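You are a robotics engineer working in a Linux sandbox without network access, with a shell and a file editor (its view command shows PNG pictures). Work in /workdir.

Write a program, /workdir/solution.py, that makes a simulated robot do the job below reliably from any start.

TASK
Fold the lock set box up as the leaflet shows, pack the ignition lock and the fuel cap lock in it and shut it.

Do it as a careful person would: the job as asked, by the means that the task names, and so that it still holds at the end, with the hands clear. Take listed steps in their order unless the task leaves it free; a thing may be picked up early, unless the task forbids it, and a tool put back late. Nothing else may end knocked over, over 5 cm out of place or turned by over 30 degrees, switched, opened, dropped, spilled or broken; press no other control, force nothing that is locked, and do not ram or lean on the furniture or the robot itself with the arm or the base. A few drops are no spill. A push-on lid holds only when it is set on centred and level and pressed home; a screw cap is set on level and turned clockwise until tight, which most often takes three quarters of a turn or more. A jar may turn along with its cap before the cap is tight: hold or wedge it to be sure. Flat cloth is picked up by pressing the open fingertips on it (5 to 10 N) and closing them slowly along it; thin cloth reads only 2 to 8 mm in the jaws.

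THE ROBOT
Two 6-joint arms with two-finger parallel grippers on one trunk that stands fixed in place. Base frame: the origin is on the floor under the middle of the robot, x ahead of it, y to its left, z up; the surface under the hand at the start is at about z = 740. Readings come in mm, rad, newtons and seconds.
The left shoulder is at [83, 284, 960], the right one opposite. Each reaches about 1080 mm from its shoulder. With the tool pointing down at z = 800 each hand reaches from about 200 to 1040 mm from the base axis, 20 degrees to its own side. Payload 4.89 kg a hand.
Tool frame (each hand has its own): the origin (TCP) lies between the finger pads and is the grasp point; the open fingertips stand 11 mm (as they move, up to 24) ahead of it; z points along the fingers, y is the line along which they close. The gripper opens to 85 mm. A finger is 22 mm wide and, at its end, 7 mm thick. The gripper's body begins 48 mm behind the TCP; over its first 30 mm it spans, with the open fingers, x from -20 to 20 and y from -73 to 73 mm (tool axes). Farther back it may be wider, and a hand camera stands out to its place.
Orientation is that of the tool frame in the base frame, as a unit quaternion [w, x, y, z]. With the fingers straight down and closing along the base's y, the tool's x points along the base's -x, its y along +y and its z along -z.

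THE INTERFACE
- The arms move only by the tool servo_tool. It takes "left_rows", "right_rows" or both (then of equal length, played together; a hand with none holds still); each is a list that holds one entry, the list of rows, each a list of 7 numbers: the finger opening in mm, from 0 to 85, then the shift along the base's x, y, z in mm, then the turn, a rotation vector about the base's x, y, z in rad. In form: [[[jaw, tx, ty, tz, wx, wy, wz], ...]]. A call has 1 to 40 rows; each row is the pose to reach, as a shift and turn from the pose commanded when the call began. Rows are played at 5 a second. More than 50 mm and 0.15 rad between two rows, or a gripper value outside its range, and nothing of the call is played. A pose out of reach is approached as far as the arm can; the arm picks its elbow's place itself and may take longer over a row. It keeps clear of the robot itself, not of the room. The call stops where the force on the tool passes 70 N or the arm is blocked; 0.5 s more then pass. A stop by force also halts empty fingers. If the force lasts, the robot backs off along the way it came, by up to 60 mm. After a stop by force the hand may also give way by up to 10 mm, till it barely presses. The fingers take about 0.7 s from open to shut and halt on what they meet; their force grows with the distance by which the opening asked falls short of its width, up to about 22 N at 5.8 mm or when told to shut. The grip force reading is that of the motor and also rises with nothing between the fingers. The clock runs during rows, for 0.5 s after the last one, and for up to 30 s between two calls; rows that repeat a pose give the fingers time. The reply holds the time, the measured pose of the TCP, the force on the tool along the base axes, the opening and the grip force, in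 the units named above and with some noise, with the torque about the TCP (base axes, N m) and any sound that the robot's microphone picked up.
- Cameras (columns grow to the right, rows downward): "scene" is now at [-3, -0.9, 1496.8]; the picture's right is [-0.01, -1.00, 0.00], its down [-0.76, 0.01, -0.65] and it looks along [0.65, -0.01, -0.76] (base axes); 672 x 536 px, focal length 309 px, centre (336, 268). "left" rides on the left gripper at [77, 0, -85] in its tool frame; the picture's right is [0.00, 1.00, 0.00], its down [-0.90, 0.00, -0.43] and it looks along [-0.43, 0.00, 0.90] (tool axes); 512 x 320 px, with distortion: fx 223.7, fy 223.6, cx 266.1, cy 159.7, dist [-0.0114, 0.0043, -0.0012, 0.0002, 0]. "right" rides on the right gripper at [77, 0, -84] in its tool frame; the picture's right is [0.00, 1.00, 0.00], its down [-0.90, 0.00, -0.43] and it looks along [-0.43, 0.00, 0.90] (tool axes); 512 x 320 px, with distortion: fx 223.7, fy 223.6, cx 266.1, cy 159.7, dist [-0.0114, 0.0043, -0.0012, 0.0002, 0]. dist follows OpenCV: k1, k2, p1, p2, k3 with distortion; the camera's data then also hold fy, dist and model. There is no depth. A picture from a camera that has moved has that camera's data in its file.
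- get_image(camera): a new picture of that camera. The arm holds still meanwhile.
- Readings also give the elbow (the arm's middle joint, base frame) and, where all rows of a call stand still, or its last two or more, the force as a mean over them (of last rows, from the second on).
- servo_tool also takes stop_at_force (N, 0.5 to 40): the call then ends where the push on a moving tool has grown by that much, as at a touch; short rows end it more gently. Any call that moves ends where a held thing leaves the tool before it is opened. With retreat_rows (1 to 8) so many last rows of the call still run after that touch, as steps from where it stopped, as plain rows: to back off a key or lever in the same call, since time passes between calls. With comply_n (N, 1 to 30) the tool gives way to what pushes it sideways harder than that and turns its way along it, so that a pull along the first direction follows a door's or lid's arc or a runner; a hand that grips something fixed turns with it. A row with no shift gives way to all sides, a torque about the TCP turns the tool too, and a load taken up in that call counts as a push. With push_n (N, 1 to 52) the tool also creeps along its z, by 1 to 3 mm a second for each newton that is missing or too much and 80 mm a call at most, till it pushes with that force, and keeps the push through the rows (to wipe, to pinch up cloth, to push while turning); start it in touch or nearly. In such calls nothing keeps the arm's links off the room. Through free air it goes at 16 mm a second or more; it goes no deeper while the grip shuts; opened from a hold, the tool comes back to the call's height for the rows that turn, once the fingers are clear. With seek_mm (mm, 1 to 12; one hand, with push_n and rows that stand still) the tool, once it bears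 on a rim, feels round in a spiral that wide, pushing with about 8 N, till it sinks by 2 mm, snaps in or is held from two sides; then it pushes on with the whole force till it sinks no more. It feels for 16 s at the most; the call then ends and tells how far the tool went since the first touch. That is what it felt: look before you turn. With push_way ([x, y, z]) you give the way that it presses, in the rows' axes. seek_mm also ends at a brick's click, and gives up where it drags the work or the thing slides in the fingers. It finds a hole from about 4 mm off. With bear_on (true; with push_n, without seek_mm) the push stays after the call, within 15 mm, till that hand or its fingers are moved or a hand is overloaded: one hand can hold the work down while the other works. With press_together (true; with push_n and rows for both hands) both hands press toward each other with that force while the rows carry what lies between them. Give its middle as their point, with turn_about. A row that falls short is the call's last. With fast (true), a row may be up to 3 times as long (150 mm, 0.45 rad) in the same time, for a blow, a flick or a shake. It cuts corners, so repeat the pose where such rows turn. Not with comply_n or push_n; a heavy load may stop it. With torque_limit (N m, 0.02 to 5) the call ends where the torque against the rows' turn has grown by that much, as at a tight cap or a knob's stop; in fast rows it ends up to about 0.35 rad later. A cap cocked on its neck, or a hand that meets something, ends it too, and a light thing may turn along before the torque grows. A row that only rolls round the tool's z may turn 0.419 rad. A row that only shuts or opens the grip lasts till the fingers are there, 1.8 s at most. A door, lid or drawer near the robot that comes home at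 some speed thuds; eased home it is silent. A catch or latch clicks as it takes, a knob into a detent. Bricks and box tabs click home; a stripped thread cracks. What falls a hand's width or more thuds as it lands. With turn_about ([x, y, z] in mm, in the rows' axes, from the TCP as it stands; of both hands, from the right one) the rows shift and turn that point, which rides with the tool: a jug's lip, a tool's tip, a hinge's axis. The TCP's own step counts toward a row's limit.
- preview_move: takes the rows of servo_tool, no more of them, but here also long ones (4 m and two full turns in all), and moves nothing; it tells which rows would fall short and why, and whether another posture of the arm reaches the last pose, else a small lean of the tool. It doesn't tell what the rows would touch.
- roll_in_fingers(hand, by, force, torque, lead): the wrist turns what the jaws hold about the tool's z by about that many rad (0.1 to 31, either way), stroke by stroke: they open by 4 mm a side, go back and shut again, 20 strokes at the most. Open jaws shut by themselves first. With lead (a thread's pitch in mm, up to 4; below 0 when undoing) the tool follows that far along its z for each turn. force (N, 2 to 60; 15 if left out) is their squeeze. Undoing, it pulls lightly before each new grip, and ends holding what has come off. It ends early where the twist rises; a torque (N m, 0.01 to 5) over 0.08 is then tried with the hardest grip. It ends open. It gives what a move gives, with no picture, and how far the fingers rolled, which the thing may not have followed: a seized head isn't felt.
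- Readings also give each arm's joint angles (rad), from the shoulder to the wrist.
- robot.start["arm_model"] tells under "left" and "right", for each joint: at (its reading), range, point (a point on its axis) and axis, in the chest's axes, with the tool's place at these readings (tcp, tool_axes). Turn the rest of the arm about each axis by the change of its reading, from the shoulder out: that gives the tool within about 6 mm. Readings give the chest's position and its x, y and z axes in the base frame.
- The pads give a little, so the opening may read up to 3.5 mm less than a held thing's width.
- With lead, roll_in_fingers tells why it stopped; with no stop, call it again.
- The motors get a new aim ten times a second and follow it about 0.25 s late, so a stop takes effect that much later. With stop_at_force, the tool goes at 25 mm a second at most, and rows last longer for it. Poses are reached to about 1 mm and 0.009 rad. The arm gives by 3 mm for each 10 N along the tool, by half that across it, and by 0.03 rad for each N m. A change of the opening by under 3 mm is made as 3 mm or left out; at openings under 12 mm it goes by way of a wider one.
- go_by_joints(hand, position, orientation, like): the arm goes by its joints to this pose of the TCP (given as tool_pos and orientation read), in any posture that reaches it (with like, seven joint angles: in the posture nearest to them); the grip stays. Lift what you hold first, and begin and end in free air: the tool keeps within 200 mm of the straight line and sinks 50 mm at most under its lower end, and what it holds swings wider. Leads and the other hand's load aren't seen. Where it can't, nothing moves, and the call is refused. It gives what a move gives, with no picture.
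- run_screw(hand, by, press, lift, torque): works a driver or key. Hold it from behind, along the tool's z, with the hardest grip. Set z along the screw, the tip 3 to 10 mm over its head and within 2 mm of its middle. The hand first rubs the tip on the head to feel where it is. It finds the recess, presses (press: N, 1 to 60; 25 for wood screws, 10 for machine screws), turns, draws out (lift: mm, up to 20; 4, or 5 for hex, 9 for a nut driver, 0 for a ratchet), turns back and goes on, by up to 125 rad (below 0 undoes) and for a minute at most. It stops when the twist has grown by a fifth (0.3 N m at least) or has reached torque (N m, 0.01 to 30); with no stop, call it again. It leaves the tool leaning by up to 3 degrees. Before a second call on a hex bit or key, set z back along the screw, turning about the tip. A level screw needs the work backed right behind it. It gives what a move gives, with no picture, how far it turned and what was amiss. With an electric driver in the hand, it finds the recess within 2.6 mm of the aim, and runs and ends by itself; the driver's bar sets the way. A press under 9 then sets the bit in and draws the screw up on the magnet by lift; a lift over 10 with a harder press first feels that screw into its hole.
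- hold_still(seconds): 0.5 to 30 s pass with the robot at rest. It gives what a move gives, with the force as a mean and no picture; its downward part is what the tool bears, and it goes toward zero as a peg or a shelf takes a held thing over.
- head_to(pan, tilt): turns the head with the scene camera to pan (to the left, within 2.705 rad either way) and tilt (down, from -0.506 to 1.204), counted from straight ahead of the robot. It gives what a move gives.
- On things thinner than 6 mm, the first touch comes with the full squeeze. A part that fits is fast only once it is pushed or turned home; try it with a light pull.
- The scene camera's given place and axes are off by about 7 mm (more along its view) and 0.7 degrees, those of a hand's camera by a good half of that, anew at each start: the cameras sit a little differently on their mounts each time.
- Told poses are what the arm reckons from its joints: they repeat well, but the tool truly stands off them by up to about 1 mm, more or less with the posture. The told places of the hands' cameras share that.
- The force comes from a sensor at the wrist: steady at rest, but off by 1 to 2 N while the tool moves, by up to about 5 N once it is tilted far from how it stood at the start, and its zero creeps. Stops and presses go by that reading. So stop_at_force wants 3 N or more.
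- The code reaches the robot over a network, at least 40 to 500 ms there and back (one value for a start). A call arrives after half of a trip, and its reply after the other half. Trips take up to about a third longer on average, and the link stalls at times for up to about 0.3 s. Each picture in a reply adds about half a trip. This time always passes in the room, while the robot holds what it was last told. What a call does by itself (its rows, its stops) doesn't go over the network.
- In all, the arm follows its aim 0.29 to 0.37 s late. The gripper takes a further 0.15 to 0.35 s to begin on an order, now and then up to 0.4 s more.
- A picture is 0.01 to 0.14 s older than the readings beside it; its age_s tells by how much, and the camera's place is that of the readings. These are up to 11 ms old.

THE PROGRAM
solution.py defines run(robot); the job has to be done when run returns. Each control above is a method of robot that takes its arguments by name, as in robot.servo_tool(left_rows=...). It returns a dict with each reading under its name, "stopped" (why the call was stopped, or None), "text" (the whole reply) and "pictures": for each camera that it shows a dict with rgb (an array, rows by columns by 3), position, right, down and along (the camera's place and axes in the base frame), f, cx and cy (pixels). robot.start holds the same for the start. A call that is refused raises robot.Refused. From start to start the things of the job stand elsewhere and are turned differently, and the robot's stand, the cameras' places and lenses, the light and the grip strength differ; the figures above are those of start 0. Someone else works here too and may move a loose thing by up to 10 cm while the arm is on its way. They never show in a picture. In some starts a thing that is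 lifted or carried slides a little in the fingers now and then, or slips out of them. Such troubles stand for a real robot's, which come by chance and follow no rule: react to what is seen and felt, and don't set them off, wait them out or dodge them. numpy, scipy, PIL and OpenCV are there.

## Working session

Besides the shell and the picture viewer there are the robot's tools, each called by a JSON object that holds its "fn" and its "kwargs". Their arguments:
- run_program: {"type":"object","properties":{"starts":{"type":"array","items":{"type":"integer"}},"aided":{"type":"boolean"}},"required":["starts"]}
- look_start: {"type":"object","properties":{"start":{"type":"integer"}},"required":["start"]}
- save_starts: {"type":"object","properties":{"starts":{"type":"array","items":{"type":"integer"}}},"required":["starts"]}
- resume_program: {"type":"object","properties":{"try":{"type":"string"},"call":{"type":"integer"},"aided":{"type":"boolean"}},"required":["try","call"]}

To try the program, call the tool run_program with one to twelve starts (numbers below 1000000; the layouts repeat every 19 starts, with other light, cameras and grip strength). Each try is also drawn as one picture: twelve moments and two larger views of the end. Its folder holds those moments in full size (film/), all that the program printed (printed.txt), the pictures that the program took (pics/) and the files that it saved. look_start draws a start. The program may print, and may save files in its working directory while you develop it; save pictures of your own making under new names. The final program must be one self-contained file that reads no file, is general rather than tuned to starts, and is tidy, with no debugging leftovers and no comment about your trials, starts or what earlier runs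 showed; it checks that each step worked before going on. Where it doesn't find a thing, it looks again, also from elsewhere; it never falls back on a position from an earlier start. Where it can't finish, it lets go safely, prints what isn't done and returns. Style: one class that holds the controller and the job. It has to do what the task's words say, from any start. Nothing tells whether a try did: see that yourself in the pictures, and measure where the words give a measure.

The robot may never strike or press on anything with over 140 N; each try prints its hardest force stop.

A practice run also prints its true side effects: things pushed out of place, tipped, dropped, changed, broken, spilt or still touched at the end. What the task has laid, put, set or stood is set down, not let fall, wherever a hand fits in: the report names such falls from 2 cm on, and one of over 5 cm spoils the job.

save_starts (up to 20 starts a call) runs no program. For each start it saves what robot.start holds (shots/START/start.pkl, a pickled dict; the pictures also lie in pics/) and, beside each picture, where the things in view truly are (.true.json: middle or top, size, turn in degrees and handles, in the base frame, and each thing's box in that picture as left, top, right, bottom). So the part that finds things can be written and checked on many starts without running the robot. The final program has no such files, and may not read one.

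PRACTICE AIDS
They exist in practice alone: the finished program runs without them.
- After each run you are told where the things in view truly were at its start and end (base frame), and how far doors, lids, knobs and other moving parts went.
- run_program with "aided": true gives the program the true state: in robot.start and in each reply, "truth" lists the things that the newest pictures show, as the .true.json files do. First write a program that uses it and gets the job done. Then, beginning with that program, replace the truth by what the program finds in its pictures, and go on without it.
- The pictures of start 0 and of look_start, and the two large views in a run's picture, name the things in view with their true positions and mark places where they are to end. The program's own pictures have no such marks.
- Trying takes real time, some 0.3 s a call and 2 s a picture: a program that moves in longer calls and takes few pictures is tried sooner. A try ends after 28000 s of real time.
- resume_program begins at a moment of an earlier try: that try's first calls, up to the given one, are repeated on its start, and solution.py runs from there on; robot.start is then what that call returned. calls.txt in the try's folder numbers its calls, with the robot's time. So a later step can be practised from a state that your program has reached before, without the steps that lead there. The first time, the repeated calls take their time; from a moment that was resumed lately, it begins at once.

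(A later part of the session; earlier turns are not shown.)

View /workdir/v/m.png

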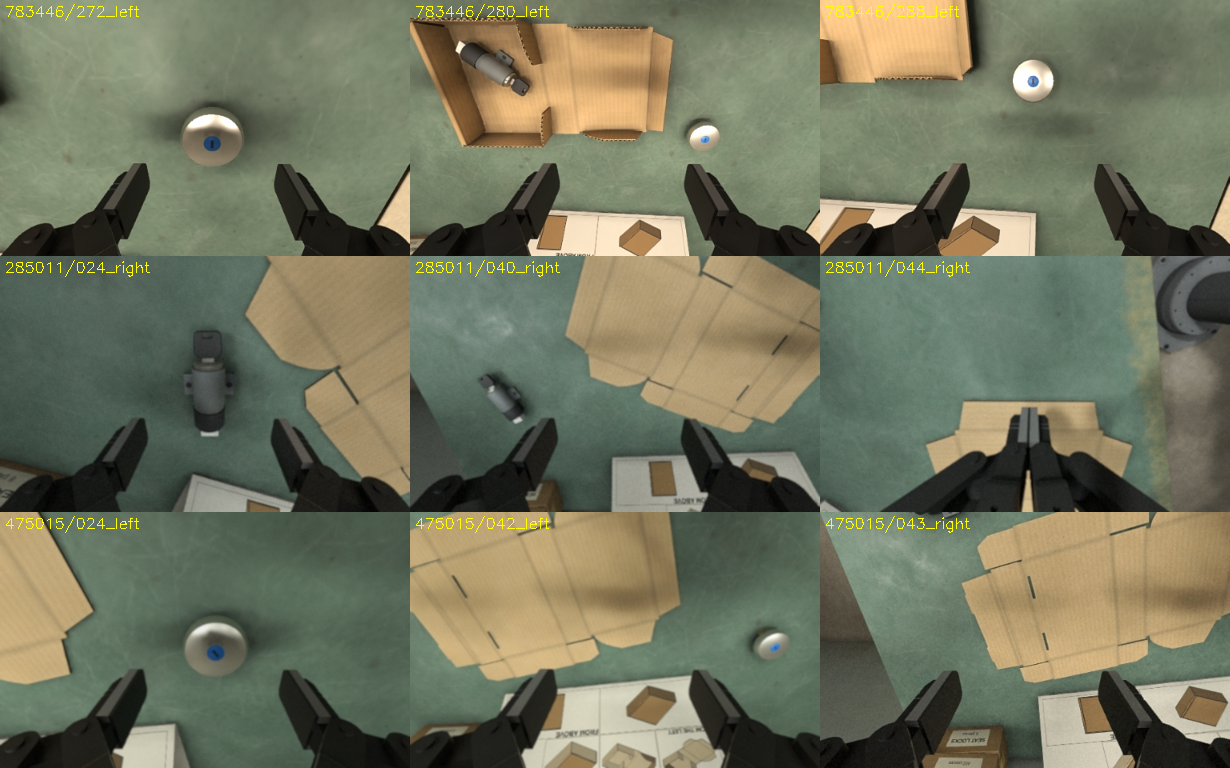

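```bash
cd /workdir && ls && diff solution.py dev/final_v1.py && echo same && wc -l solution.py && cat mk
```

```text
__pycache__
dev
lg
mk
pics
runs
rx
shots
sl
sm
solution.py
src
start0
v
same
1292 solution.py
#!/bin/bash
cd /workdir; if [ "$1" = final ]; then cat src/[0-9]*.py > solution.py; else cat src/[0-9]*.py dev/devlog.py $1 > solution.py; fi; python3 -m py_compile solution.py && wc -l solution.py
```

```bash
cd /workdir && cat src/1_head.py src/2_*.py
```

```text
"""Folds the lock set box, packs the ignition lock and the fuel cap lock in it and shuts it.

Lengths are in mm, forces in N and angles in degrees. Most poses are given in the box's frame:
the origin lies on the table under the middle of the floor panel, a runs across the box, away
from the robot, b runs toward the lid and z up. The frame is mirrored when the lid lies to the
robot's right, so that one set of moves serves both ways round.
"""
import itertools
import re

import cv2
import numpy as np
from scipy import ndimage
from scipy.optimize import least_squares
from scipy.spatial.transform import Rotation

HANDS = ("left", "right")
Y, Z = np.eye(3)[1:]
FINGERS_DOWN = np.diag([-1.0, 1.0, -1.0])
CAMERA_ON_TOOL = np.array([77.0, 0.0, -85.0])
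MOUNT_SPREAD = {"scene": [5, 5, 8, 0.6, 0.6, 0.6], **{hand: [3, 3, 4, 0.35, 0.35, 0.35] for hand in HANDS}}
WRIST = 242.0
UPRIGHT_REACH = 900.0
HEAD_POSES = [(0, 0.85), (0.3, 0.75), (-0.3, 0.95)]
TABLE_Z = 740.0
CARD = 3.0

# The map of the table: cells of MAP_CELL mm, rows along the base's x and columns along its y.
MAP_CELL = 3.0
MAP = np.stack(np.meshgrid(np.arange(270, 1170, MAP_CELL), np.arange(-780, 780, MAP_CELL), indexing="ij"), -1)

# For each lock: the width at which it is gripped, the radius of a circle round it, its places
# in the tray and the hand's azimuth when it is set down there.
LOCKS = {
    "ignition lock": {"width": 30, "radius": 55, "places": [(-30, 3), (30, 3)], "azimuth": 230},
    "fuel cap lock": {"width": 56, "radius": 28, "azimuth": 180,
                      "places": [(47, 2), (-52, 2), (56, -18), (56, 20), (-56, -18), (-56, 20)]},
}

# The part of the table that the box and the fingers need while the box is folded.
WORK_AREA = [(-30, -225), (30, -225), (100, -180), (172, -130), (172, 130), (160, 235), (80, 295), (25, 335),
             (-25, 335), (-80, 295), (-160, 235), (-172, 130), (-172, -130), (-100, -180)]

# Pairs of opposite edges by which two fingertips can slide the flat blank: a point and its outward normal.
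BLANK_GRIPS = [(((0, -170), (0, -1)), ((0, 284.5), (0, 1)))] + [
    (((-140, b), (-1, 0)), ((140, b), (1, 0))) for b in (40, 0, -40)]

# The flat blank: for each panel its parent, a point on its crease, the way in which it leaves
# the crease and its outline. Panels ending in + or - come as a mirrored pair.
MIDDLE_PANELS = {
    "floor": (None, (0, 0), (0, 1), [(91.5, -69), (91.5, 69)]),
    "front": ("floor", (0, -69), (0, -1), [(93, -117), (93, -69)]),
    "rim": ("front", (0, -117), (0, -1), [(89, -124), (89, -117)]),
    "inner": ("rim", (0, -124), (0, -1),
              [(33, -170), (36, -173.3), (66, -173.3), (69, -170), (86.3, -170), (89, -124)]),
    "back": ("floor", (0, 69), (0, 1), [(93, 69), (93, 117)]),
    "lid": ("back", (0, 117), (0, 1), [(87, 117), (87, 245)]),
    "flap": ("lid", (0, 245), (0, 1), [(82.5, 245), (71, 284.5)]),
}
PAIRED_PANELS = {
    "side": ("floor", (91.5, 0), (1, 0), [(91.5, -65.6), (140, -65.6), (140, 65.6), (91.5, 65.6)]),
    "front ear": ("side", (0, -65.6), (0, -1),
                  [(94.5, -65.6), (94.5, -125.7), (128.5, -125.7), (138, -105), (138, -65.6)]),
    "back ear": ("side", (0, 65.6), (0, 1), [(94.5, 65.6), (138, 65.6), (138, 101.5), (128.5, 122), (94.5, 122)]),
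    "wing": ("lid", (87, 0), (1, 0),
             [(87, 124), (98, 126.5), (110, 137.5), (119, 151), (127.2, 168), (127.2, 223.5), (87, 239)]),
}

# The stretch of each paired panel's cut edge that shows the card's flutes: its a, and its b from and to.
FLUTED_EDGES = {"side": (140, -60, 60), "front ear": (138, -105, -67), "back ear": (138, 67, 102),
                "wing": (127.2, 168, 223)}
FLUTE_PITCH = 7.7

# The outer top edge of the tray once its walls are locked.
TRAY_TOP = [(-93.8, -71, 47), (93.8, -71, 47), (93.8, 64, 47), (-93.8, 64, 47)]


def sin(deg):
    return np.sin(np.radians(deg))


def cos(deg):
    return np.cos(np.radians(deg))


def wrap(deg, period=360):
    return (deg + period / 2) % period - period / 2


def turn(axis, deg):
    return Rotation.from_rotvec(np.asarray(axis, float) * np.radians(deg)).as_matrix()


def rotvec(matrix):
    return Rotation.from_matrix(matrix).as_rotvec()


def tool(camera=180, lean=0, toward=0):
    """Fingers down, the camera on the side of azimuth `camera`, the hand leaning `toward` an azimuth."""
    return turn([-sin(toward), cos(toward), 0], lean) @ turn(Z, camera - 180) @ FINGERS_DOWN


def signs(names):
    """On which sides of the box the paired panels among these lie."""
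    return [1 if name.endswith("+") else -1 for name in names if name[-1] in "+-"]


def finger_length(opening):
    """How far the fingertips stand ahead of the TCP."""
    return np.sqrt(57.5 ** 2 - (opening / 2 - 5.5) ** 2) - 33.2


class LockSetPacker:
    """The controller of both arms and the job. A step that cannot be done raises RuntimeError."""

    def __init__(self, robot):
        self.robot = robot
        self.reply = robot.start
        self.sounds = ""
        self.rise = {hand: 0.0 for hand in HANDS}
        self.aim = {hand: self.measured(hand) for hand in HANDS}
        self.shoulders = {hand: self.shoulder(hand) for hand in HANDS}
        self.mounts = {camera: np.zeros(6) for camera in ("scene",) + HANDS}
        self.calibrated = False
        self.mirror, self.front_hand, self.lid_hand = 1, "right", "left"
        self.box = np.array([700.0, 0.0, 0.0])
        self.angles = {}
        self.table_edge = self.clearance = self.floor_room = None
        self.loose = []
        self.build_model()

    # ------------------------------------------------------------------ readings

    def call(self, name, **arguments):
        reply = getattr(self.robot, name)(**arguments)
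        if "left_tool_pos" in reply:
            self.reply = reply
        self.sounds += " ".join(re.findall(r"heard: (.*)", reply["text"]))
        return reply

    def picture(self, camera):
        pic = dict(self.call("get_image", camera=camera)["pictures"][camera], name=camera)
        pic["position"] = pic["position"] - Z * self.rise.get(camera, 0.0)
        return pic

    def shoulder(self, hand):
        """Where the arm's first, upright axis stands."""
        start = self.robot.start
        point = np.array(start["arm_model"][hand]["point"][0])
        return (start["chest position"] + point @ np.array(start["chest axes"]))[:2]

    def measured(self, hand):
        w, x, y, z = self.reply[hand + "_orientation"]
        return (np.array(self.reply[hand + "_tool_pos"]) - Z * self.rise[hand],
                Rotation.from_quat([x, y, z, w]).as_matrix(), float(np.clip(self.opening(hand), 0, 85)))

    def opening(self, hand):
        return self.reply[hand + "_gripper_width"]

    def force(self, hand):
        """The force on the tool in the box's frame."""
        force = self.reply.get(hand + "_mean force", self.reply[hand + "_contact_force"])
        return np.array(force) @ self.box_axes(self.box)[0]

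    def tip(self, hand, edge=(0, 0, 0)):
        """Where the fingertips are in the box's frame; `edge` is a point beside their middle."""
        position, matrix, opening = self.measured(hand)
        axes, origin = self.box_axes(self.box)
        return (position + matrix @ [edge[0], edge[1] * self.mirror, edge[2] + finger_length(opening)] - origin) @ axes

    # ------------------------------------------------------------------ moving

    def at(self, point, matrix, jaw=0, edge=(0, 0, 0), box=None):
        """The pose (TCP, axes, opening) that puts the fingertips at a point of the box's frame."""
        axes, origin = self.box_axes(self.box if box is None else box)
        matrix = axes @ matrix @ np.diag([1, self.mirror, 1])
        offset = [edge[0], edge[1] * self.mirror, edge[2] + finger_length(jaw)]
        return origin + axes @ np.asarray(point, float) - matrix @ offset, matrix, jaw

    def reach_lean(self, hand, point, height=0):
        """The turn that leans a hand toward its shoulder as far as it takes to reach this high over a point."""
        way = self.shoulders[hand] - point[:2]
        far = np.linalg.norm(way)
        beyond = far - UPRIGHT_REACH + height ** 2 / 1600
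        return turn([-way[1] / far, way[0] / far, 0], np.clip(beyond / 4.5, 0, 28))

    def move(self, paths, step=40, holding=False, **limits):
        """Takes each hand in `paths` through its poses, in rows of `step` mm at most.

        Returns False if the move ended early at a touch that was asked for, or because what the
        hand was `holding` left it."""
        rows = {hand: [self.aim[hand]] for hand in paths}
        for goals in zip(*paths.values()):
            legs = [(rows[hand], *rows[hand][-1][:2], *goal) for hand, goal in zip(paths, goals)]
            count = int(max(max(np.linalg.norm(p1 - p0) / step, np.linalg.norm(rotvec(r1 @ r0.T)) / 0.13)
                            for _, p0, r0, p1, r1, _ in legs)) + 1
            for row, p0, r0, p1, r1, jaw in legs:
                spin = np.degrees(rotvec(r1 @ r0.T))
                row += [(p0 + (p1 - p0) * t, turn(spin, t) @ r0, jaw) for t in np.arange(1, count + 1) / count]
        done, total, restarts = 1, len(next(iter(rows.values()))), 0
        both = {hand: rows.get(hand, [self.aim[hand]] * total) for hand in HANDS}
        while done < total:
            batch = {hand: [[float(jaw), *(p - self.aim[hand][0]).tolist(), *rotvec(r @ self.aim[hand][1].T).tolist()]
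                            for p, r, jaw in rows[hand][done:done + 40]] for hand in rows}
            count = min(next((i for i, row in enumerate(part) if np.linalg.norm(row[4:]) > 2.6), len(part))
                        for part in batch.values())
            reply = self.call("servo_tool", **{hand + "_rows": [batch[hand][:count]] for hand in rows}, **limits)
            stopped = reply["stopped"]
            if not stopped:
                done += count
                for hand in rows:
                    self.aim[hand] = rows[hand][done - 1]
                    if hand + " hand out of reach" in reply["text"]:
                        self.settle_aim(hand)
                continue
            # After a stop both hands count from where they stand, so a hand that was pressing has to press anew.
            rows = both
            self.aim = {hand: self.measured(hand)[:2] + rows[hand][done][2:] for hand in HANDS}
            if "stop_at_force" in limits or (holding and "left the tool" in stopped):
                return False
            restarts += 1
            if "left the tool" not in stopped or restarts > 8:
                raise RuntimeError("a move was stopped: " + stopped)
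            row = re.search(r"row (\d+)", stopped)
            done += max(int(row.group(1)) - 1, 0) if row else 0
        return True

    def settle_aim(self, hand):
        """Counts from where a free hand stands if it has not come to the pose it was sent to."""
        if np.linalg.norm(self.measured(hand)[0] - self.aim[hand][0]) > 2:
            self.aim[hand] = self.measured(hand)[:2] + self.aim[hand][2:]

    def go(self, hand, *poses, **options):
        return self.move({hand: poses}, **options)

    def shift(self, hand, by=(0, 0, 0), jaw=None, **options):
        position, matrix, opening = self.aim[hand]
        position = position + self.box_axes(self.box)[0] @ np.asarray(by, float)
        return self.go(hand, (position, matrix, opening if jaw is None else jaw), **options)

    def wait(self, seconds):
        self.call("hold_still", seconds=seconds)

    def lifted(self, hand, height):
        """The hand's pose, raised if need be until the fingertips are this high over the table."""
        position, matrix, jaw = self.aim[hand]
        return position + Z * max(height - self.tip(hand)[2], 0), matrix, jaw

    def release(self, hand, by=11):
        """Opens the fingers by so much and draws them up."""
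        self.shift(hand, jaw=min(self.opening(hand) + by, 85))
        self.go(hand, self.lifted(hand, 110))
        self.settle_aim(hand)

    def aside(self, hand):
        return np.array([480.0, np.sign(self.shoulders[hand][1]) * 500, TABLE_Z + 360]), FINGERS_DOWN, 85

    def stand_aside(self, *hands):
        self.move({hand: [self.lifted(hand, 150), self.aside(hand)] for hand in hands or HANDS}, step=48)

    def view_pose(self, hand, point, height, camera=180, lean=0):
        """The pose from which the hand's camera, `height` over the table, has this point in clear view."""
        matrix = tool(camera, lean, camera + 180)
        for _ in range(2):
            sight = matrix @ [-sin(12), 0, cos(12)]
            position = np.array([*point[:2], TABLE_Z]) + sight * height / sight[2] - matrix @ CAMERA_ON_TOOL
            pose = position, matrix, 85
            matrix = self.reach_lean(hand, position - WRIST * matrix[:, 2], height - 60) @ matrix
        return pose

    def look_from(self, poses):
        """Brings the hands to these poses, lets them settle and takes a picture with each."""
        self.move({hand: [self.lifted(hand, 100), pose, pose, pose] for hand, pose in poses.items()})
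        pics = [self.picture(hand) for hand in poses]
        for hand in HANDS:
            self.settle_aim(hand)
        return pics

    def look_down(self, hand, point, height):
        """One hand's picture of a point on the table, with the other hand out of the way."""
        self.stand_aside(*[other for other in HANDS if other != hand])
        return self.look_from({hand: self.view_pose(hand, point, height, lean=8)})[0]

    def hand_for(self, point):
        return min(HANDS, key=lambda hand: np.linalg.norm(point - self.shoulders[hand]))
```

```bash
cd /workdir && ls src && cat src/3_*.py src/4_*.py
```

```text
1_head.py
2_motion.py
3_model.py
4_see.py
5_place.py
6_fold.py
7_locks.py
8_shut.py

    # ------------------------------------------------------------------ model of the box

    def build_model(self):
        """Sets up the panels, a map of which panel lies where, and points along the cut edges."""
        self.panels = {}
        for name, (parent, point, way, half) in MIDDLE_PANELS.items():
            self.panels[name] = (parent, point, way, half + [(-u, v) for u, v in half[::-1]])
        for name, (parent, point, way, outline) in PAIRED_PANELS.items():
            for s, tag in ((1, "+"), (-1, "-")):
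                self.panels[name + tag] = (parent + tag * (parent in PAIRED_PANELS), (s * point[0], point[1]),
                                           (s * way[0], way[1]), [(s * u, v) for u, v in outline[::s]])
        self.panel_map = np.zeros((1200, 1200), np.uint8)
        for k, panel in enumerate(self.panels.values()):
            cv2.fillPoly(self.panel_map, [np.int32((np.array(panel[3]) + 300) * 32)], k + 1, shift=4)
        self.edges = {}
        for name, outline in [(name, panel[3]) for name, panel in self.panels.items()] + [("tray", TRAY_TOP)]:
            corners = np.array([(*corner, 0)[:3] for corner in outline], float)
            points, outward = [], []
            for p, q in zip(corners, np.roll(corners, -1, 0)):
                length = np.linalg.norm(q - p)
                count = int(length / 4.5)
                points += [p + (q - p) * (i + 1) / (count + 1) for i in range(count)]
                outward += [np.cross(q - p, Z) / length] * count
            points, outward = np.array(points), np.array(outward)
            cut = outward[:, 1] < 0.5 if name == "tray" else self.panel_at(points + 1.2 * outward) == 0
            self.edges[name] = points[cut], outward[cut]

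    def panel_at(self, points):
        cells = np.clip(np.nan_to_num((points[..., :2] + 300) * 2 + 0.5), 0, 1199).astype(int)
        return self.panel_map[cells[..., 1], cells[..., 0]]

    def box_axes(self, pose):
        return turn(Z, pose[2]) @ np.diag([self.mirror, 1.0, 1.0]), np.array([pose[0], pose[1], TABLE_Z])

    def panel_frames(self, pose, angles):
        """For each panel the map from the flat blank's middle plane to the base frame."""
        axes, origin = self.box_axes(pose)
        frames = {}
        for name, (parent, point, way, _) in self.panels.items():
            matrix, shift = frames.get(parent, (axes, origin + Z * CARD / 2))
            if angles.get(name):
                bend, point = turn([way[1], -way[0], 0], angles[name]), np.array([*point, 0.0])
                matrix, shift = matrix @ bend, shift + matrix @ (point - bend @ point)
            frames[name] = matrix, shift
        return frames

    def cast(self, frames, eye, rays):
        """The number of the first panel on each ray (0 for none) and how far along the ray it lies."""
        first, nearest = np.zeros(rays.shape[:-1], int), np.full(rays.shape[:-1], np.inf)
        for k, (matrix, shift) in enumerate(frames.values()):
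            start, ways = (eye - shift) @ matrix, rays @ matrix
            far = -start[2] / np.where(abs(ways[..., 2]) < 1e-9, 1e-9, ways[..., 2])
            hit = (self.panel_at(start + ways * far[..., None]) == k + 1) & (far > 0) & (far < nearest)
            first[hit], nearest[hit] = k + 1, far[hit]
        return first, nearest

    # ------------------------------------------------------------------ cameras

    def camera_frame(self, pic, mount=None):
        """The camera's axes and place, corrected for how it sits on its mount."""
        mount = self.mounts[pic["name"]] if mount is None else mount
        axes = np.column_stack([pic["right"], pic["down"], pic["along"]])
        return axes @ turn(mount[3:], 1), pic["position"] + axes @ mount[:3]

    def project(self, pic, points, mount=None):
        axes, eye = self.camera_frame(pic, mount)
        seen = (points - eye) @ axes
        depth = np.maximum(seen[..., 2], 1.0)
        x, y = np.clip(seen[..., 0] / depth, -2, 2), np.clip(seen[..., 1] / depth, -2, 2)
        k1, k2, p1, p2, k3 = pic.get("dist", np.zeros(5))
        r2 = x * x + y * y
        k = 1 + r2 * (k1 + r2 * (k2 + r2 * k3))
        x, y = x * k + 2 * p1 * x * y + p2 * (r2 + 2 * x * x), y * k + p1 * (r2 + 2 * y * y) + 2 * p2 * x * y
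        return np.stack([pic["cx"] + pic["f"] * x, pic["cy"] + pic.get("fy", pic["f"]) * y], -1)

    def rays(self, pic, pixels):
        lens = np.array([[pic["f"], 0, pic["cx"]], [0, pic.get("fy", pic["f"]), pic["cy"]], [0, 0, 1]])
        flat = cv2.undistortPoints(np.float64(pixels).reshape(-1, 1, 2), lens, np.float64(pic.get("dist", np.zeros(5))))
        return np.pad(flat[:, 0], ((0, 0), (0, 1)), constant_values=1) @ self.camera_frame(pic)[0].T

    @staticmethod
    def sample(pic, pixels):
        """The colours at these pixels; black outside the picture."""
        pixels = np.float32(pixels)
        return cv2.remap(np.float32(pic["rgb"]), pixels[..., 0], pixels[..., 1], cv2.INTER_LINEAR)

    @staticmethod
    def is_card(rgb):
        r, g, b = np.moveaxis(rgb, -1, 0)
        return (r - b > 0.12 * r + 5) & (r > 0.96 * g)

    # ------------------------------------------------------------------ finding the box

    def edge_points(self, frames, eye, names):
        """Points on the cut edges as they show from this eye, and the edges' directions."""
        points, along = [], []
        for name in names:
            (matrix, shift), (flat, outward) = frames.get(name, frames["floor"]), self.edges[name]
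            to_eye = (eye - shift) @ matrix - flat
            face = np.sign(to_eye[:, 2]) * (np.sum(to_eye * outward, 1) < 0)
            points.append((flat + np.outer(face, Z) * CARD / 2) @ matrix.T + shift)
            along.append(np.cross(Z, outward) @ matrix.T)
        return np.vstack(points), np.vstack(along)

    def match_outline(self, pic, frames, names, window):
        """Finds the box's outline in a picture within `window` mm of where it is expected.

        Gives which edge points were found, their pixels, their normals in the picture and how
        many should have been in view."""
        eye = self.camera_frame(pic)[1]
        points, along = self.edge_points(frames, eye, names)
        pixels = self.project(pic, points)
        normal = (self.project(pic, points + along) - pixels)[:, ::-1] * [1, -1]
        normal /= np.linalg.norm(normal, axis=1, keepdims=True) + 1e-9
        scale = pic["f"] / np.median(np.linalg.norm(points - eye, axis=1))
        gap = 1.5 + 2.5 * scale
        behind, ahead = (self.cast(frames, eye, self.rays(pic, pixels + s * gap * normal))[0] > 0 for s in (-1, 1))
        normal[ahead] *= -1
        reach = int(np.ceil(2 + window * scale))
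        steps = np.arange(-reach - 3, reach + 3.1, 0.5)
        colours = self.sample(pic, pixels[:, None] + steps[:, None] * normal[:, None])
        brightness = colours.max(-1)
        shown = (behind != ahead) & (brightness[:, len(steps) // 2 - 4:len(steps) // 2 + 5].max(1) > 45)
        slope = -ndimage.gaussian_filter1d(colours @ [2.0, -1.0, -1.0], 1.6, axis=1, order=1)
        card = self.is_card(colours)
        allowed = card[:, :-12] & (brightness[:, 12:] > 35) & (brightness.min(1, keepdims=True) > 0)
        best = 6 + np.argmax(slope[:, 6:-6] * allowed, 1)
        rows = np.arange(len(best))
        before, peak, after = (slope[rows, best + k] for k in (-1, 0, 1))
        found = shown & allowed[rows, best - 6] & (peak > 4) & (peak >= before) & (peak >= after)
        offset = steps[best] + 0.25 * (before - after) / np.minimum(before - 2 * peak + after, -1e-6)
        return found, (pixels + offset[:, None] * normal)[found], normal[found], int(shown.sum())

    def fit_box(self, pics, pose, names, calibrate=False, still=False, windows=(14, 7, 3, 2)):
        """Fits the box's place (x, y, turn) to the outlines of these panels in the pictures.

        With `calibrate` the cameras' mounts are fitted too, with `still` only they. Gives the place
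        and the share of the outline that agrees with it."""
        cameras = sorted({pic["name"] for pic in pics}) if calibrate else []
        spread = np.concatenate([[1e-3 if still else 1e3] * 3] + [MOUNT_SPREAD[name] for name in cameras])
        expected = np.concatenate([pose, np.zeros(6 * len(cameras))])
        x = np.concatenate([pose] + [self.mounts[name] for name in cameras])
        for window in windows:
            frames = self.panel_frames(x[:3], self.angles)
            matches = [self.match_outline(pic, frames, names, window) for pic in pics]
            if sum(len(match[1]) for match in matches) < 15:
                return np.array(pose, float), 0.0
            axes, origin = self.box_axes(x[:3])
            local = [(self.edge_points(frames, self.camera_frame(pic)[1], names)[0][match[0]] - origin) @ axes
                     for pic, match in zip(pics, matches)]

            def errors(x):
                axes, origin = self.box_axes(x[:3])
                mounts = dict(zip(cameras, x[3:].reshape(-1, 6)))
                return np.concatenate([
                    np.sum((self.project(pic, points @ axes.T + origin, mounts.get(pic["name"])) - pixels) * normal, 1)
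                    for pic, points, (_, pixels, normal, _) in zip(pics, local, matches)])

            for _ in range(3):
                weight = 1 / np.sqrt(1 + (errors(x) / (0.25 * window)) ** 2)
                x = least_squares(lambda x: np.r_[errors(x) * weight, (x - expected) / spread], x, method="lm").x
            self.mounts.update(zip(cameras, x[3:].reshape(-1, 6)))
        return x[:3], np.sum(abs(errors(x)) < 1.5) / max(sum(match[3] for match in matches), 30)

    def flat_panels(self):
        """The panels that still lie flat on the table, and the tray's walls once they are locked."""
        flat = set()
        for name, panel in self.panels.items():
            if not self.angles.get(name) and (panel[0] is None or panel[0] in flat):
                flat.add(name)
        return sorted(flat - {"floor"}) + ["tray"] * (self.angles.get("inner") == 90)

    def top_view(self, pic, grid, height=0):
        """What a picture shows on a level grid, which of it is the box, and the pixels behind it."""
        points = np.dstack([grid, np.full(grid.shape[:2], TABLE_Z + height)])
        eye, pixels = self.camera_frame(pic)[1], self.project(pic, points)
        box = self.cast(self.panel_frames(self.box, self.angles), eye, points - eye)[0] > 0
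        return self.sample(pic, pixels), box, pixels

    def search_box(self, pic):
        """Looks for the box's shape all over the head camera's picture and takes its place if it fits."""
        grid, eye = MAP[::2, ::2], self.camera_frame(pic)[1]
        warmth = np.float32(self.top_view(pic, grid)[0] @ [2.0, -1.0, -1.0])
        patch = np.stack(np.meshgrid(*[np.arange(-55, 56) * 2 * MAP_CELL] * 2, [TABLE_Z], indexing="ij"), -1)[:, :, 0]
        rays = patch + [*self.box[:2], 0] - eye
        found = []
        for yaw in self.box[2] + np.arange(-180, 180, 4):
            shape = self.cast(self.panel_frames([*self.box[:2], yaw], self.angles), eye, rays)[0] > 0
            ring = ndimage.binary_dilation(shape, iterations=4) & ~shape
            score = cv2.filter2D(warmth, -1, np.float32(shape / shape.sum() - ring / ring.sum()))
            found.append((score.max(), *grid.reshape(-1, 2)[score.argmax()], wrap(yaw)))
        pose, agreement = self.fit_box([pic], max(found)[1:], list(self.panels))
        if agreement > 0.4:
            self.box = pose
        return agreement > 0.4

    @staticmethod
    def foreign(top, box):
        """Where a top view shows neither the green table nor the box's brown card."""
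        top = cv2.GaussianBlur(top, (0, 0), 1.2)
        green, warm = (top @ weights / (top.sum(-1) + 1) for weights in ([-1.0, 2.0, -1.0], [1.0, 0.0, -1.0]))
        table = green > np.median(np.append(green[green > 0.05], 0.1)) - 0.04
        card = warm > np.median(np.append(warm[box & (warm > 0.08)], 0.165)) - 0.085
        return ~table & ~(ndimage.binary_dilation(box, iterations=3) & card)

    @staticmethod
    def blobs(mask, grid, area):
        """The patches of a mask that have at least this area, with their middles, headings and sizes."""
        cell = abs(grid[1, 0, 0] - grid[0, 0, 0])
        labels, count = ndimage.label(ndimage.binary_opening(mask))
        found = []
        for k in range(1, count + 1):
            points = grid[labels == k]
            if len(points) * cell ** 2 > area:
                axes = np.linalg.svd(points - points.mean(0), full_matrices=False)[2]
                low, high = np.percentile(points @ axes.T, [0.5, 99.5], axis=0)
                found.append({"middle": (low + high) / 2 @ axes, "points": points, "length": high[0] - low[0],
                              "breadth": high[1] - low[1], "heading": np.degrees(np.arctan2(axes[0, 1], axes[0, 0]))})
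        return found

    def map_table(self, pic):
        """Finds the table's edges, the room that the furniture leaves and the loose things."""
        top, box, _ = self.top_view(pic, MAP)
        other = self.foreign(top, box)
        x, y = MAP[:, 0, 0], MAP[0, :, 1]
        across = np.nanmedian(np.where(box, np.nan, top[..., 1])[:, abs(y) < 450], axis=1)
        self.table_edge = x[np.argmax(ndimage.gaussian_filter1d(across, 1, order=1) * (x > 330) * (x < 720))]
        along = np.median((top[..., 1] * ~other)[abs(x - self.table_edge - 170) < 130], axis=0)
        along = ndimage.gaussian_filter1d(along, 1, order=1) * (abs(y) > 400)
        other &= ~(self.is_card(top) & (x < self.table_edge + 40)[:, None])
        other |= (y <= y[np.argmax(along * (y < 0))]) | (y >= y[np.argmin(along * (y > 0))])
        other &= (x > self.table_edge + 10)[:, None]
        large = cv2.morphologyEx(np.uint8(other), cv2.MORPH_OPEN, np.ones((29, 29), np.uint8))
        fixed = other & ndimage.binary_dilation(large, iterations=8)
        self.clearance = ndimage.distance_transform_edt(~fixed) * MAP_CELL
        self.floor_room = np.minimum(self.clearance, ndimage.distance_transform_edt(~box) * MAP_CELL)
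        eye = self.camera_frame(pic)[1]
        self.loose = []
        for blob in self.blobs(other & ~fixed, MAP, 700):
            blob["middle"] += (eye[:2] - blob["middle"]) * 17 / (eye[2] - TABLE_Z)
            if 35 < blob["length"] < 170 and self.stretch(blob["middle"]) < 1050:
                self.loose.append(blob)

    def stretch(self, point):
        """How far the nearer arm has to reach for a point."""
        return min(np.linalg.norm(point[:2] - shoulder) for shoulder in self.shoulders.values())

    @staticmethod
    def on_map(values, points):
        cells = np.clip(np.round((np.asarray(points)[..., :2] - MAP[0, 0]) / MAP_CELL), 0, np.array(MAP.shape[:2]) - 1)
        return values[cells[..., 0].astype(int), cells[..., 1].astype(int)]

    def look_round(self, pan, tilt):
        """A picture from the head, with the hands out of the way."""
        self.stand_aside()
        self.call("head_to", pan=pan, tilt=tilt)
        return self.picture("scene")

    def look_at_box(self):
        """A picture from each hand, one over either half of the box."""
        axes, origin = self.box_axes(self.box)
        middle = origin + axes[:, 1] * 65
        return self.look_from({hand: self.view_pose(hand, middle + Y * np.sign(self.shoulders[hand][1]) * 135, 310)
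                               for hand in HANDS})

    def locate_box(self):
        """Finds the box afresh with all three cameras, and what else is on the table."""
        for head in HEAD_POSES:
            scene = self.look_round(*head)
            if not self.search_box(scene):
                continue
            pics = self.look_at_box()
            pose = self.fit_box(pics, self.box, self.flat_panels(), windows=(40, 20, 10))[0]
            mounts = dict(self.mounts)
            pose, agreement = self.fit_box(pics, pose, self.flat_panels(), not self.calibrated, windows=(8, 4, 2))
            if agreement > 0.45:
                self.box = pose
                if not self.angles:
                    self.fit_box([scene], pose, list(self.panels), calibrate=True, still=True, windows=(40, 20, 10, 5))
                self.map_table(scene)
                return pics
            self.mounts = mounts
        raise RuntimeError("the box is nowhere to be seen")

    def calibrate(self):
        """Looks at the flat blank from three sides with each hand, which shows how the cameras sit."""
        axes, origin = self.box_axes(self.box)
        pics = []
        for hand in HANDS:
            self.stand_aside()
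            for camera, aim in ((95, 45), (180, 25), (265, 45)):
                point = origin + axes[:, 1] * 55 + aim * np.array([cos(camera), sin(camera), 0])
                if camera == 95:
                    self.go(hand, self.view_pose(hand, point, 280))
                pics += self.look_from({hand: self.view_pose(hand, point, 280, camera, 8)})
        self.stand_aside()
        mounts = dict(self.mounts)
        pose, agreement = self.fit_box(pics, self.box, list(self.panels), calibrate=True)
        self.calibrated = agreement > 0.7
        self.box, self.mounts = (pose, self.mounts) if self.calibrated else (self.box, mounts)
        return self.calibrated

    def inspect(self):
        """Looks at the box from above and follows it if it has moved. Gives the pictures."""
        pics = self.look_at_box()
        pose, agreement = self.fit_box(pics, self.box, self.flat_panels(), windows=(10, 5, 3, 2))
        if agreement < 0.5:
            return self.locate_box()
        self.box = pose
        return pics

    def fluted_edge(self, name, angle):
        """Points along a panel's fluted edge when it stands at this angle, and their b in the flat blank."""
        a, low, high = FLUTED_EDGES[name[:-1]]
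        b = np.arange(low, high, 0.7)
        matrix, shift = self.panel_frames(self.box, {**self.angles, name: angle})[name]
        return np.column_stack([np.full(len(b), a * signs([name])[0]), b, 0 * b]) @ matrix.T + shift, b

    def flute_angle(self, pics, name):
        """The angle at which the flutes in a panel's upturned edge show best, and how well they show."""
        angles = np.arange(50, 126)
        lines, (b, *_) = zip(*[self.fluted_edge(name, angle) for angle in angles])
        score = 0
        for pic in pics:
            grey = self.sample(pic, self.project(pic, np.array(lines))).mean(-1)
            ripple = (grey / (ndimage.gaussian_filter1d(grey, 8) + 10) - 0.9) * (grey.min(1, keepdims=True) > 0)
            score += abs(ripple @ (np.exp(2j * np.pi * b / FLUTE_PITCH) * np.hanning(len(b)))) * 2 / len(b)
        return int(angles[np.argmax(ndimage.gaussian_filter1d(score, 1.5))]), score.max()

    def agreement(self, pics, names, angles):
        """How many points of these panels' outline the pictures show where these angles would put them."""
        frames, count = self.panel_frames(self.box, {**self.angles, **angles}), 0
        for pic in pics:
            found, pixels, normal, _ = self.match_outline(pic, frames, names, 1)
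            expected = self.project(pic, self.edge_points(frames, self.camera_frame(pic)[1], names)[0][found])
            count += np.exp(-np.sum((pixels - expected) * normal, 1) ** 2 / 4).sum()
        return count

    def measure_angle(self, pics, name):
        """How far a panel is folded, by its outline or its flutes. Looks more closely where these are faint."""
        if name[:-1] not in FLUTED_EDGES:
            return max(range(0, 100, 3), key=lambda angle: self.agreement(pics, [name], {name: angle}))
        angle, score = self.flute_angle(pics, name)
        if score < 0.12:
            point = self.fluted_edge(name, 85)[0].mean(0)[:2]
            hand = self.hand_for(point)
            angle, score = self.flute_angle([self.look_down(hand, point, 190)], name)
        return angle if score > 0.05 else 0
```

```bash
cd /workdir && cat src/5_*.py src/6_*.py
```

```text
    # ------------------------------------------------------------------ laying the blank out for folding

    def feel_table(self):
        """Touches a free spot of the table with each hand, which tells at what height it reads there."""
        room = np.minimum(self.floor_room, MAP[..., 0] - self.table_edge)
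        for blob in self.loose:
            room = np.minimum(room, np.linalg.norm(MAP - blob["middle"], axis=-1) - 55)
        for hand in HANDS:
            wanted = [self.table_edge + 120, np.sign(self.shoulders[hand][1]) * 250]
            spot = MAP.reshape(-1, 2)[np.argmax(np.minimum(room, 70) * 10 - np.linalg.norm(MAP - wanted, axis=-1))]

            def over(height):
                return np.array([*spot, TABLE_Z + height + finger_length(0)]), FINGERS_DOWN, 0

            self.go(hand, over(130), over(50), over(50))
            if not self.go(hand, over(-12), step=3, stop_at_force=5) and abs(self.tip(hand)[2]) < 10:
                self.rise[hand] += self.tip(hand)[2]
                self.aim[hand] = self.measured(hand)[:2] + (0,)
            self.go(hand, over(50))
            self.stand_aside(hand)

    def choose_way_round(self):
        self.mirror = 1 if abs(wrap(self.box[2])) <= 90 else -1
        self.lid_hand, self.front_hand = HANDS[::self.mirror]

    def laid_out(self):
        """Whether the box lies where both hands reach all of it and the table bears it."""
        x, y, yaw = self.box
        return (abs(x - self.table_edge - 171) < 9 and -135 < y * self.mirror < 5
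                and abs(wrap(yaw - 90 * (1 - self.mirror))) < 4)

    def in_base(self, points, box):
        axes, origin = self.box_axes(box)
        return np.asarray(points, float)[..., :2] @ axes[:2, :2].T + origin[:2]

    def slide_path(self, goal, bulge):
        """Places of the blank on its way to the goal, swerving toward the robot by `bulge`."""
        swing = wrap(goal[2] - self.box[2])
        start, end = self.in_base((0, 55), self.box), self.in_base((0, 55), goal)
        path = []
        for t in np.linspace(0, 1, 8 + int((np.linalg.norm(end - start) + 4 * abs(swing) + 2 * bulge) / 12)):
            yaw = self.box[2] + swing * t
            middle = start + (end - start) * t - [bulge * sin(180 * t), 0]
            path.append(np.array([*(middle - self.in_base((0, 55), (0, 0, yaw))), yaw]))
        return path

    def room_beside(self, path, fingers=()):
        """For each cell of the map, how far it is from the blank's way and from the work area at its end."""
        taken = np.zeros(MAP.shape[:2], np.uint8)
        outline = np.vstack([panel[3] for panel in self.panels.values()]
                            + [np.add(finger, corner) for finger in fingers for corner in ((12, 12), (-12, -12))])
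        for shape in [self.in_base(outline, box) for box in path] + [self.in_base(WORK_AREA, path[-1])]:
            cv2.fillConvexPoly(taken, cv2.convexHull(np.int32((shape - MAP[0, 0])[:, ::-1] / MAP_CELL + 0.5)), 1)
        return cv2.distanceTransform(1 - taken, cv2.DIST_L2, 5) * MAP_CELL

    def plan_slide(self):
        """Chooses the goal, the path and the grip, and lists the loose things that are in the way."""
        outline = np.vstack([self.edges[name][0] for name in self.panels])
        plans = []
        for side, bulge, grip in itertools.product((-65, -45, -85, -25, -105), (0, 30, 70), BLANK_GRIPS):
            goal = np.array([self.table_edge + 171, side * self.mirror, 90 * (1 - self.mirror)])
            path = self.slide_path(goal, bulge)
            fingers = [np.add(point, np.multiply(normal, 16)) for point, normal in grip]
            tracks = np.array([self.in_base(fingers, box) for box in path])
            hands = HANDS if np.mean(tracks[:, 0, 1] - tracks[:, 1, 1]) > 0 else HANDS[::-1]
            gaps = np.array([self.on_map(self.clearance, self.in_base(outline, box)).min() for box in path])
            reach = np.linalg.norm(tracks - [self.shoulders[hand] for hand in hands], axis=-1).max()
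            work = max(np.linalg.norm(self.in_base(point, goal) - self.shoulders[hand])
                       for hand, point in ((self.front_hand, (159, -25)), (self.lid_hand, (135, 90))))
            room = self.room_beside(path, fingers)
            blocking = [blob for blob in self.loose if self.on_map(room, blob["middle"]) < blob["length"] / 2 + 20]
            cramped = (max(min(gaps[0], 20) - gaps.min(), 0) + max(35 - self.on_map(self.clearance, tracks).min(), 0)
                       + max(self.table_edge + 15 - tracks[..., 0].min(), 0))
            cost = (20 * cramped + max(reach - UPRIGHT_REACH, 0) + 10 * max(work - UPRIGHT_REACH, 0)
                    + 30 * len(blocking) + 0.3 * abs(side + 65) + 0.2 * bulge + 10 * BLANK_GRIPS.index(grip))
            plans.append((cost, path, dict(zip(hands, grip)), blocking, room))
        return min(plans, key=lambda plan: plan[0])[1:]

    def slide_blank(self, path, grip):
        """Pinches the flat blank between the sides of both hands' fingertips and slides it along the path."""
        axes = self.box_axes(path[len(path) // 2])[0]

        def poses(box, gap, height):
            for hand, (point, normal) in grip.items():
                way = 1 if (axes @ [*normal, 0])[0] < 0 else -1
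                matrix = tool(np.degrees(np.arctan2(way * normal[1], way * normal[0])))
                place = (*np.add(point, np.multiply(normal, gap)), height)
                own = self.box_axes(box)[0]
                lean = own.T @ self.reach_lean(hand, self.at(place, matrix, box=box)[0] + 11 * own @ [*normal, 0]) @ own
                yield self.at(place, lean @ matrix, edge=(-11 * way, 0, 0), box=box)

        def both(stations, **options):
            self.move(dict(zip(grip, zip(*[poses(*station) for station in stations]))), **options)

        both([(path[0], 10, 140), (path[0], 10, 60), (path[0], 10, 60)])
        pose, agreement = self.fit_box([self.picture(hand) for hand in grip], self.box, self.flat_panels())
        if agreement > 0.3 and np.linalg.norm((pose - self.box) * [1, 1, 4]) < 9:
            both([(path[0], 10, 12)])
            both([(path[0], 10, -0.7), (path[0], -1.5, -0.7)], step=4)
            if max(self.tip(hand)[2] for hand in grip) < 1.5:
                both([(box, -1.5, -0.7) for box in path])
                self.box = path[-1]
            both([(self.box, 8, -0.7), (self.box, 8, 10)], step=4)
        both([(self.box, 10, 140)])

    def lay_out_blank(self):
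        """Slides the blank to the middle of the table, square to the robot, and clears the room round it."""
        self.locate_box()
        self.feel_table()
        for _ in range(12):
            self.choose_way_round()
            if self.laid_out():
                path, grip, room = None, None, self.room_beside([self.box])
                blocking = [blob for blob in self.loose if self.on_map(room, blob["middle"]) < blob["length"] / 2 + 12]
            else:
                path, grip, blocking, room = self.plan_slide()
            if blocking:
                self.park(blocking[0], room)
            elif path:
                self.slide_blank(path, grip)
            elif self.calibrated or (self.calibrate() and self.laid_out()):
                return
            self.locate_box()
        raise RuntimeError("the blank could not be laid out for folding")

    # ------------------------------------------------------------------ folding

    def hold_down(self, hand, point, matrix, force):
        """Pins the card to the table with the shut fingertips."""
        self.go(hand, self.at((*point, 90), matrix), self.at((*point, 14), matrix))
        before = self.force(hand)
        self.go(hand, self.at((*point, CARD - force / 2.2), matrix), step=4)
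        change = self.force(hand) - before
        if change[2] < 0.4 * force:
            raise RuntimeError("the holding finger does not bear on the card")
        self.shift(hand, (0.35 * change[0], 0.35 * change[1], 0))

    def crease_pose(self, crease, way, matrix, out, up):
        """The pose with the finger's inner face `out` from a crease, in the panel's way, and `up` over it."""
        way = np.array([*way, 0.0])
        return self.at(np.array([*crease, CARD / 2]) + way * out + Z * up, matrix, edge=-11 * way @ matrix)

    def pry(self, hand, crease, way, width, matrix, angle=60, grip=16):
        """Raises a flat panel by its cut edge, pressing toward the crease. Gives the crease's place as felt."""
        def pose(out, up):
            return self.crease_pose(crease, way, matrix, out, up)

        def arc(angle, radius):
            return pose(radius * cos(angle), radius * sin(angle) - 1.5 * cos(angle))

        self.go(hand, pose(width + 8, 90), pose(width + 8, 8))
        before, radius = self.force(hand), width - 4
        self.go(hand, pose(width + 7, -2), pose(width + 3, -2), pose(radius, -2), step=3)
        for _ in range(4):
            missing = grip - (self.force(hand) - before)[:2] @ way
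            if missing < 2:
                break
            radius -= min(missing / 2.4, 4)
            self.go(hand, pose(radius, -2), step=2)
        error = (self.tip(hand, -11 * np.array([*way, 0]) @ matrix)[:2] - crease) @ way - width + 0.7
        if abs(error) < 6:
            crease, radius = np.add(crease, np.multiply(way, error)), radius - error
        self.go(hand, *[arc(a, radius) for a in range(5, angle + 1, 5)])
        self.go(hand, arc(angle - 5, width + 6), arc(45, width + 14), arc(10, width + 14), step=8)
        return crease

    def overbend(self, hand, crease, way, width, matrix, angle, dwell):
        """Pushes a raised panel over to `angle` and keeps it there, so that it springs back to upright."""
        def pose(a):
            if a <= 90:
                return self.crease_pose(crease, way, matrix, width * cos(a) + 1.5 * sin(a), width * sin(a) - 12)
            radius = width - 12
            return self.crease_pose(crease, way, matrix, radius * cos(a) + 1.5 * sin(a), radius * sin(a) - 1.5 * cos(a))

        self.go(hand, *[pose(a) for a in [*np.arange(30, angle, 8), angle]])
        if dwell:
            self.wait(dwell)
        self.go(hand, *[pose(a) for a in np.arange(angle - 10, 60, -10)],
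                self.crease_pose(crease, way, matrix, width / 2 + 8, 90))

    def fold_up(self, hand, crease, way, width, matrix, angle, dwell, grip=16):
        crease = self.pry(hand, crease, way, width, matrix, grip=grip)
        self.overbend(hand, crease, way, width, matrix, angle, dwell)

    def fold_until_done(self, fold, least):
        """Has `fold` bend the panels named in `least` until each is seen to stand at its least angle."""
        left = list(least)
        for attempt in range(4):
            fold(left, attempt)
            self.angles.update({name: least[name] for name in left})
            pics = self.inspect()
            self.angles.update({name: self.measure_angle(pics, name) for name in left})
            left = [name for name in left if self.angles[name] < least[name]]
            if not left:
                return
        raise RuntimeError("these panels do not stay up: " + ", ".join(left))

    def bend_sides(self, names, attempt):
        self.go(self.front_hand, self.at((0, -200, 140), tool()))
        self.hold_down(self.lid_hand, (0, 25), tool(180, 35, 90), 26)
        for s in signs(names):
            self.fold_up(self.front_hand, (s * 91.5, -25), (s, 0), 48.5, tool(), 149 + 3 * attempt, 10)
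        self.go(self.front_hand, self.at((0, -160, 120), tool()))
        self.let_go(self.lid_hand, 55)

    def fold_sides(self):
        self.inspect()
        self.fold_until_done(self.bend_sides, {"side-": 76, "side+": 76})

    def let_go(self, hand, back):
        """Lifts a holding finger off the card and draws it back along b."""
        point, (_, matrix, _) = self.tip(hand), self.aim[hand]
        matrix = self.box_axes(self.box)[0].T @ matrix @ np.diag([1, self.mirror, 1])
        self.go(hand, self.at((*point[:2], 14), matrix), self.at((point[0], point[1] + back, 110), matrix))

    def swing_ear(self, hand, side, end, angle, dwell):
        """Swings an ear of a standing side into the tray."""
        def pose(a, gap=0, height=14):
            along, out = np.array([-side * sin(a), end * cos(a)]), np.array([side * cos(a), end * sin(a)])
            point = np.array([side * 94, end * 65.5]) + 42 * along + out * (1.5 + gap + abs(out) @ [11, 14])
            return self.at((*point, height), tool())

        self.go(hand, pose(0, 18, 74), pose(0, 18))
        self.go(hand, *[pose(a) for a in np.linspace(0, angle, 19)])
        self.wait(dwell)
        self.go(hand, *[pose(a) for a in np.linspace(angle, 60, 8)], pose(60, 5, 74))

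    def bend_ears(self, names, attempt):
        end = 1 if names[0].startswith("back") else -1
        hand, holder = (self.lid_hand, self.front_hand)[::end]
        self.go(hand, self.at((0, end * 160, 120), tool()))
        self.hold_down(holder, (0, -end * 25), tool(180, 35, -end * 90), 14)
        for side in signs(names):
            self.swing_ear(hand, side, end, 150, 4 + 4 * attempt)
        self.go(hand, self.at((0, end * 160, 120), tool()))
        self.let_go(holder, -end * 45)

    def fold_ears(self):
        self.fold_until_done(self.bend_ears, {"front ear+": 68, "front ear-": 68})
        self.fold_until_done(self.bend_ears, {"back ear+": 68, "back ear-": 68})

    def fold_front(self):
        """Raises the front wall, rolls its inner half over the ears and presses the tabs into their slots."""
        hand, holder, holding = self.front_hand, self.lid_hand, tool(180, 38, 90)
        self.go(hand, self.at((0, -200, 120), tool(-90)))
        self.hold_down(holder, (0, -92), holding, 36)
        # A firm push along the inner wall keeps the narrow rim flat, so that the wall bends at its own crease.
        crease = self.pry(hand, (0, -120.5), (0, -1), 49.5, tool(-90), 65, 21)
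        self.box[:2] = self.in_base((0, crease[1] + 120.5), self.box)
        self.go(hand, self.at((0, -210, 14), tool(180, 20, -90)))
        self.let_go(holder, 42)
        self.hold_down(holder, (0, 45), holding, 18)

        raising = tool(-90, 20, -90)
        self.go(hand, self.at((0, -200, 14), raising))
        self.go(hand, *[self.at((0, -69 - 88 * cos(a), 8 + 72 * sin(a)), raising) for a in range(0, 91, 10)], step=10)
        self.go(hand, self.at((0, -58, 80), raising), self.at((0, -48, 74), raising))
        self.go(hand, self.at((0, -90, 84), raising), self.at((0, -150, 84), raising), step=15)

        def jaws(b, z, opening, lean=20):
            return self.at((40, b, z), tool(180, lean, -90), opening, edge=(0, opening / 2, 0))

        roll = [jaws(-65 + 36 * sin(a) - 1.5 * cos(a), 53 + 36 * cos(a) + 1.5 * sin(a), opening, lean)
                for a, opening, lean in ((60, 56, 20), (75, 53, 20), (90, 47, 20), (105, 43, 15), (120, 39, 10),
                                         (135, 33, 5), (150, 25, 0), (165, 17, 0))]
        self.go(hand, jaws(-150, 80, 56))
        self.go(hand, jaws(-100, 78, 56), jaws(-50, 78, 56), step=10)
        self.go(hand, *roll, step=2)
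        self.let_go(holder, 15)
        self.pinch_wall(18)
        locked = False
        for attempt in range(4):
            if attempt or self.opening(hand) > 14:
                self.free_tabs()
            locked = self.opening(hand) <= 14 and self.press_tabs_home()
            if locked:
                break
        self.release(hand, 20)
        if not locked:
            raise RuntimeError("the inner wall's tabs did not click into their slots")
        self.angles.update(dict.fromkeys(("front", "rim", "inner", "side+", "side-", "front ear+", "front ear-"), 90))
        self.inspect()

    def pinch_wall(self, height, jaw=7):
        self.go(self.front_hand, self.at((40, -65.5, height), tool(), jaw), step=4)
        self.wait(1)

    def free_tabs(self):
        """Draws the pinched inner wall up a little, so that its tabs stop dragging on the floor."""
        self.hold_down(self.lid_hand, (0, 45), tool(180, 38, 90), 18)
        self.shift(self.front_hand, jaw=24)
        self.settle_aim(self.front_hand)
        for height, jaw in ((16, 24), (16, 7), (28, 7), (19, 7)):
            self.pinch_wall(height, jaw)
        self.let_go(self.lid_hand, 15)

    def press_tabs_home(self):
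        """Presses on the rim of the wall that the other hand pinches. True if the tabs were heard to click."""
        hand, leaning = self.lid_hand, tool(180, 35, 180)

        def press(z):
            return self.at((-55, -64.5, z), leaning, edge=(11, 0, 0))

        self.sounds = ""
        self.go(hand, self.at((-55, 60, 100), leaning), press(75))
        before = self.force(hand)
        self.go(hand, press(56))
        for z in range(46, 12, -3):
            self.go(hand, press(z), step=2)
            if (self.force(hand) - before)[2] > (41 if "click" in self.sounds else 54):
                break
        self.wait(3)
        self.go(hand, press(75), step=10)
        self.go(hand, self.at((-55, 100, 100), leaning))
        return "click" in self.sounds

    def bend_lid_flaps(self, names, attempt):
        hand, holder, holding = self.lid_hand, self.front_hand, tool(180, 35, -90)
        self.move({holder: [self.at((0, -20, 140), holding)], hand: [self.at((0, 260, 140), tool())]})
        if signs(names):
            self.hold_down(holder, (0, 157), holding, 22)
            for s in signs(names):
                self.fold_up(hand, (s * 87, 205), (s, 0), 40, tool(), 164, 10 + 8 * attempt, grip=14)
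            self.let_go(holder, 0)
        if "flap" in names:
            self.go(hand, self.at((60, 300, 120), tool()), self.at((0, 300, 120), tool(90)))
            self.hold_down(holder, (0, 178), holding, 24)
            self.fold_up(hand, (0, 245), (0, 1), 39, tool(90), 110, 0, grip=18)
            self.let_go(holder, -20)
        self.go(holder, self.at((0, -65, 140), tool()))

    def fold_lid_flaps(self):
        self.fold_until_done(self.bend_lid_flaps, {"wing-": 90, "wing+": 90, "flap": 39})
```

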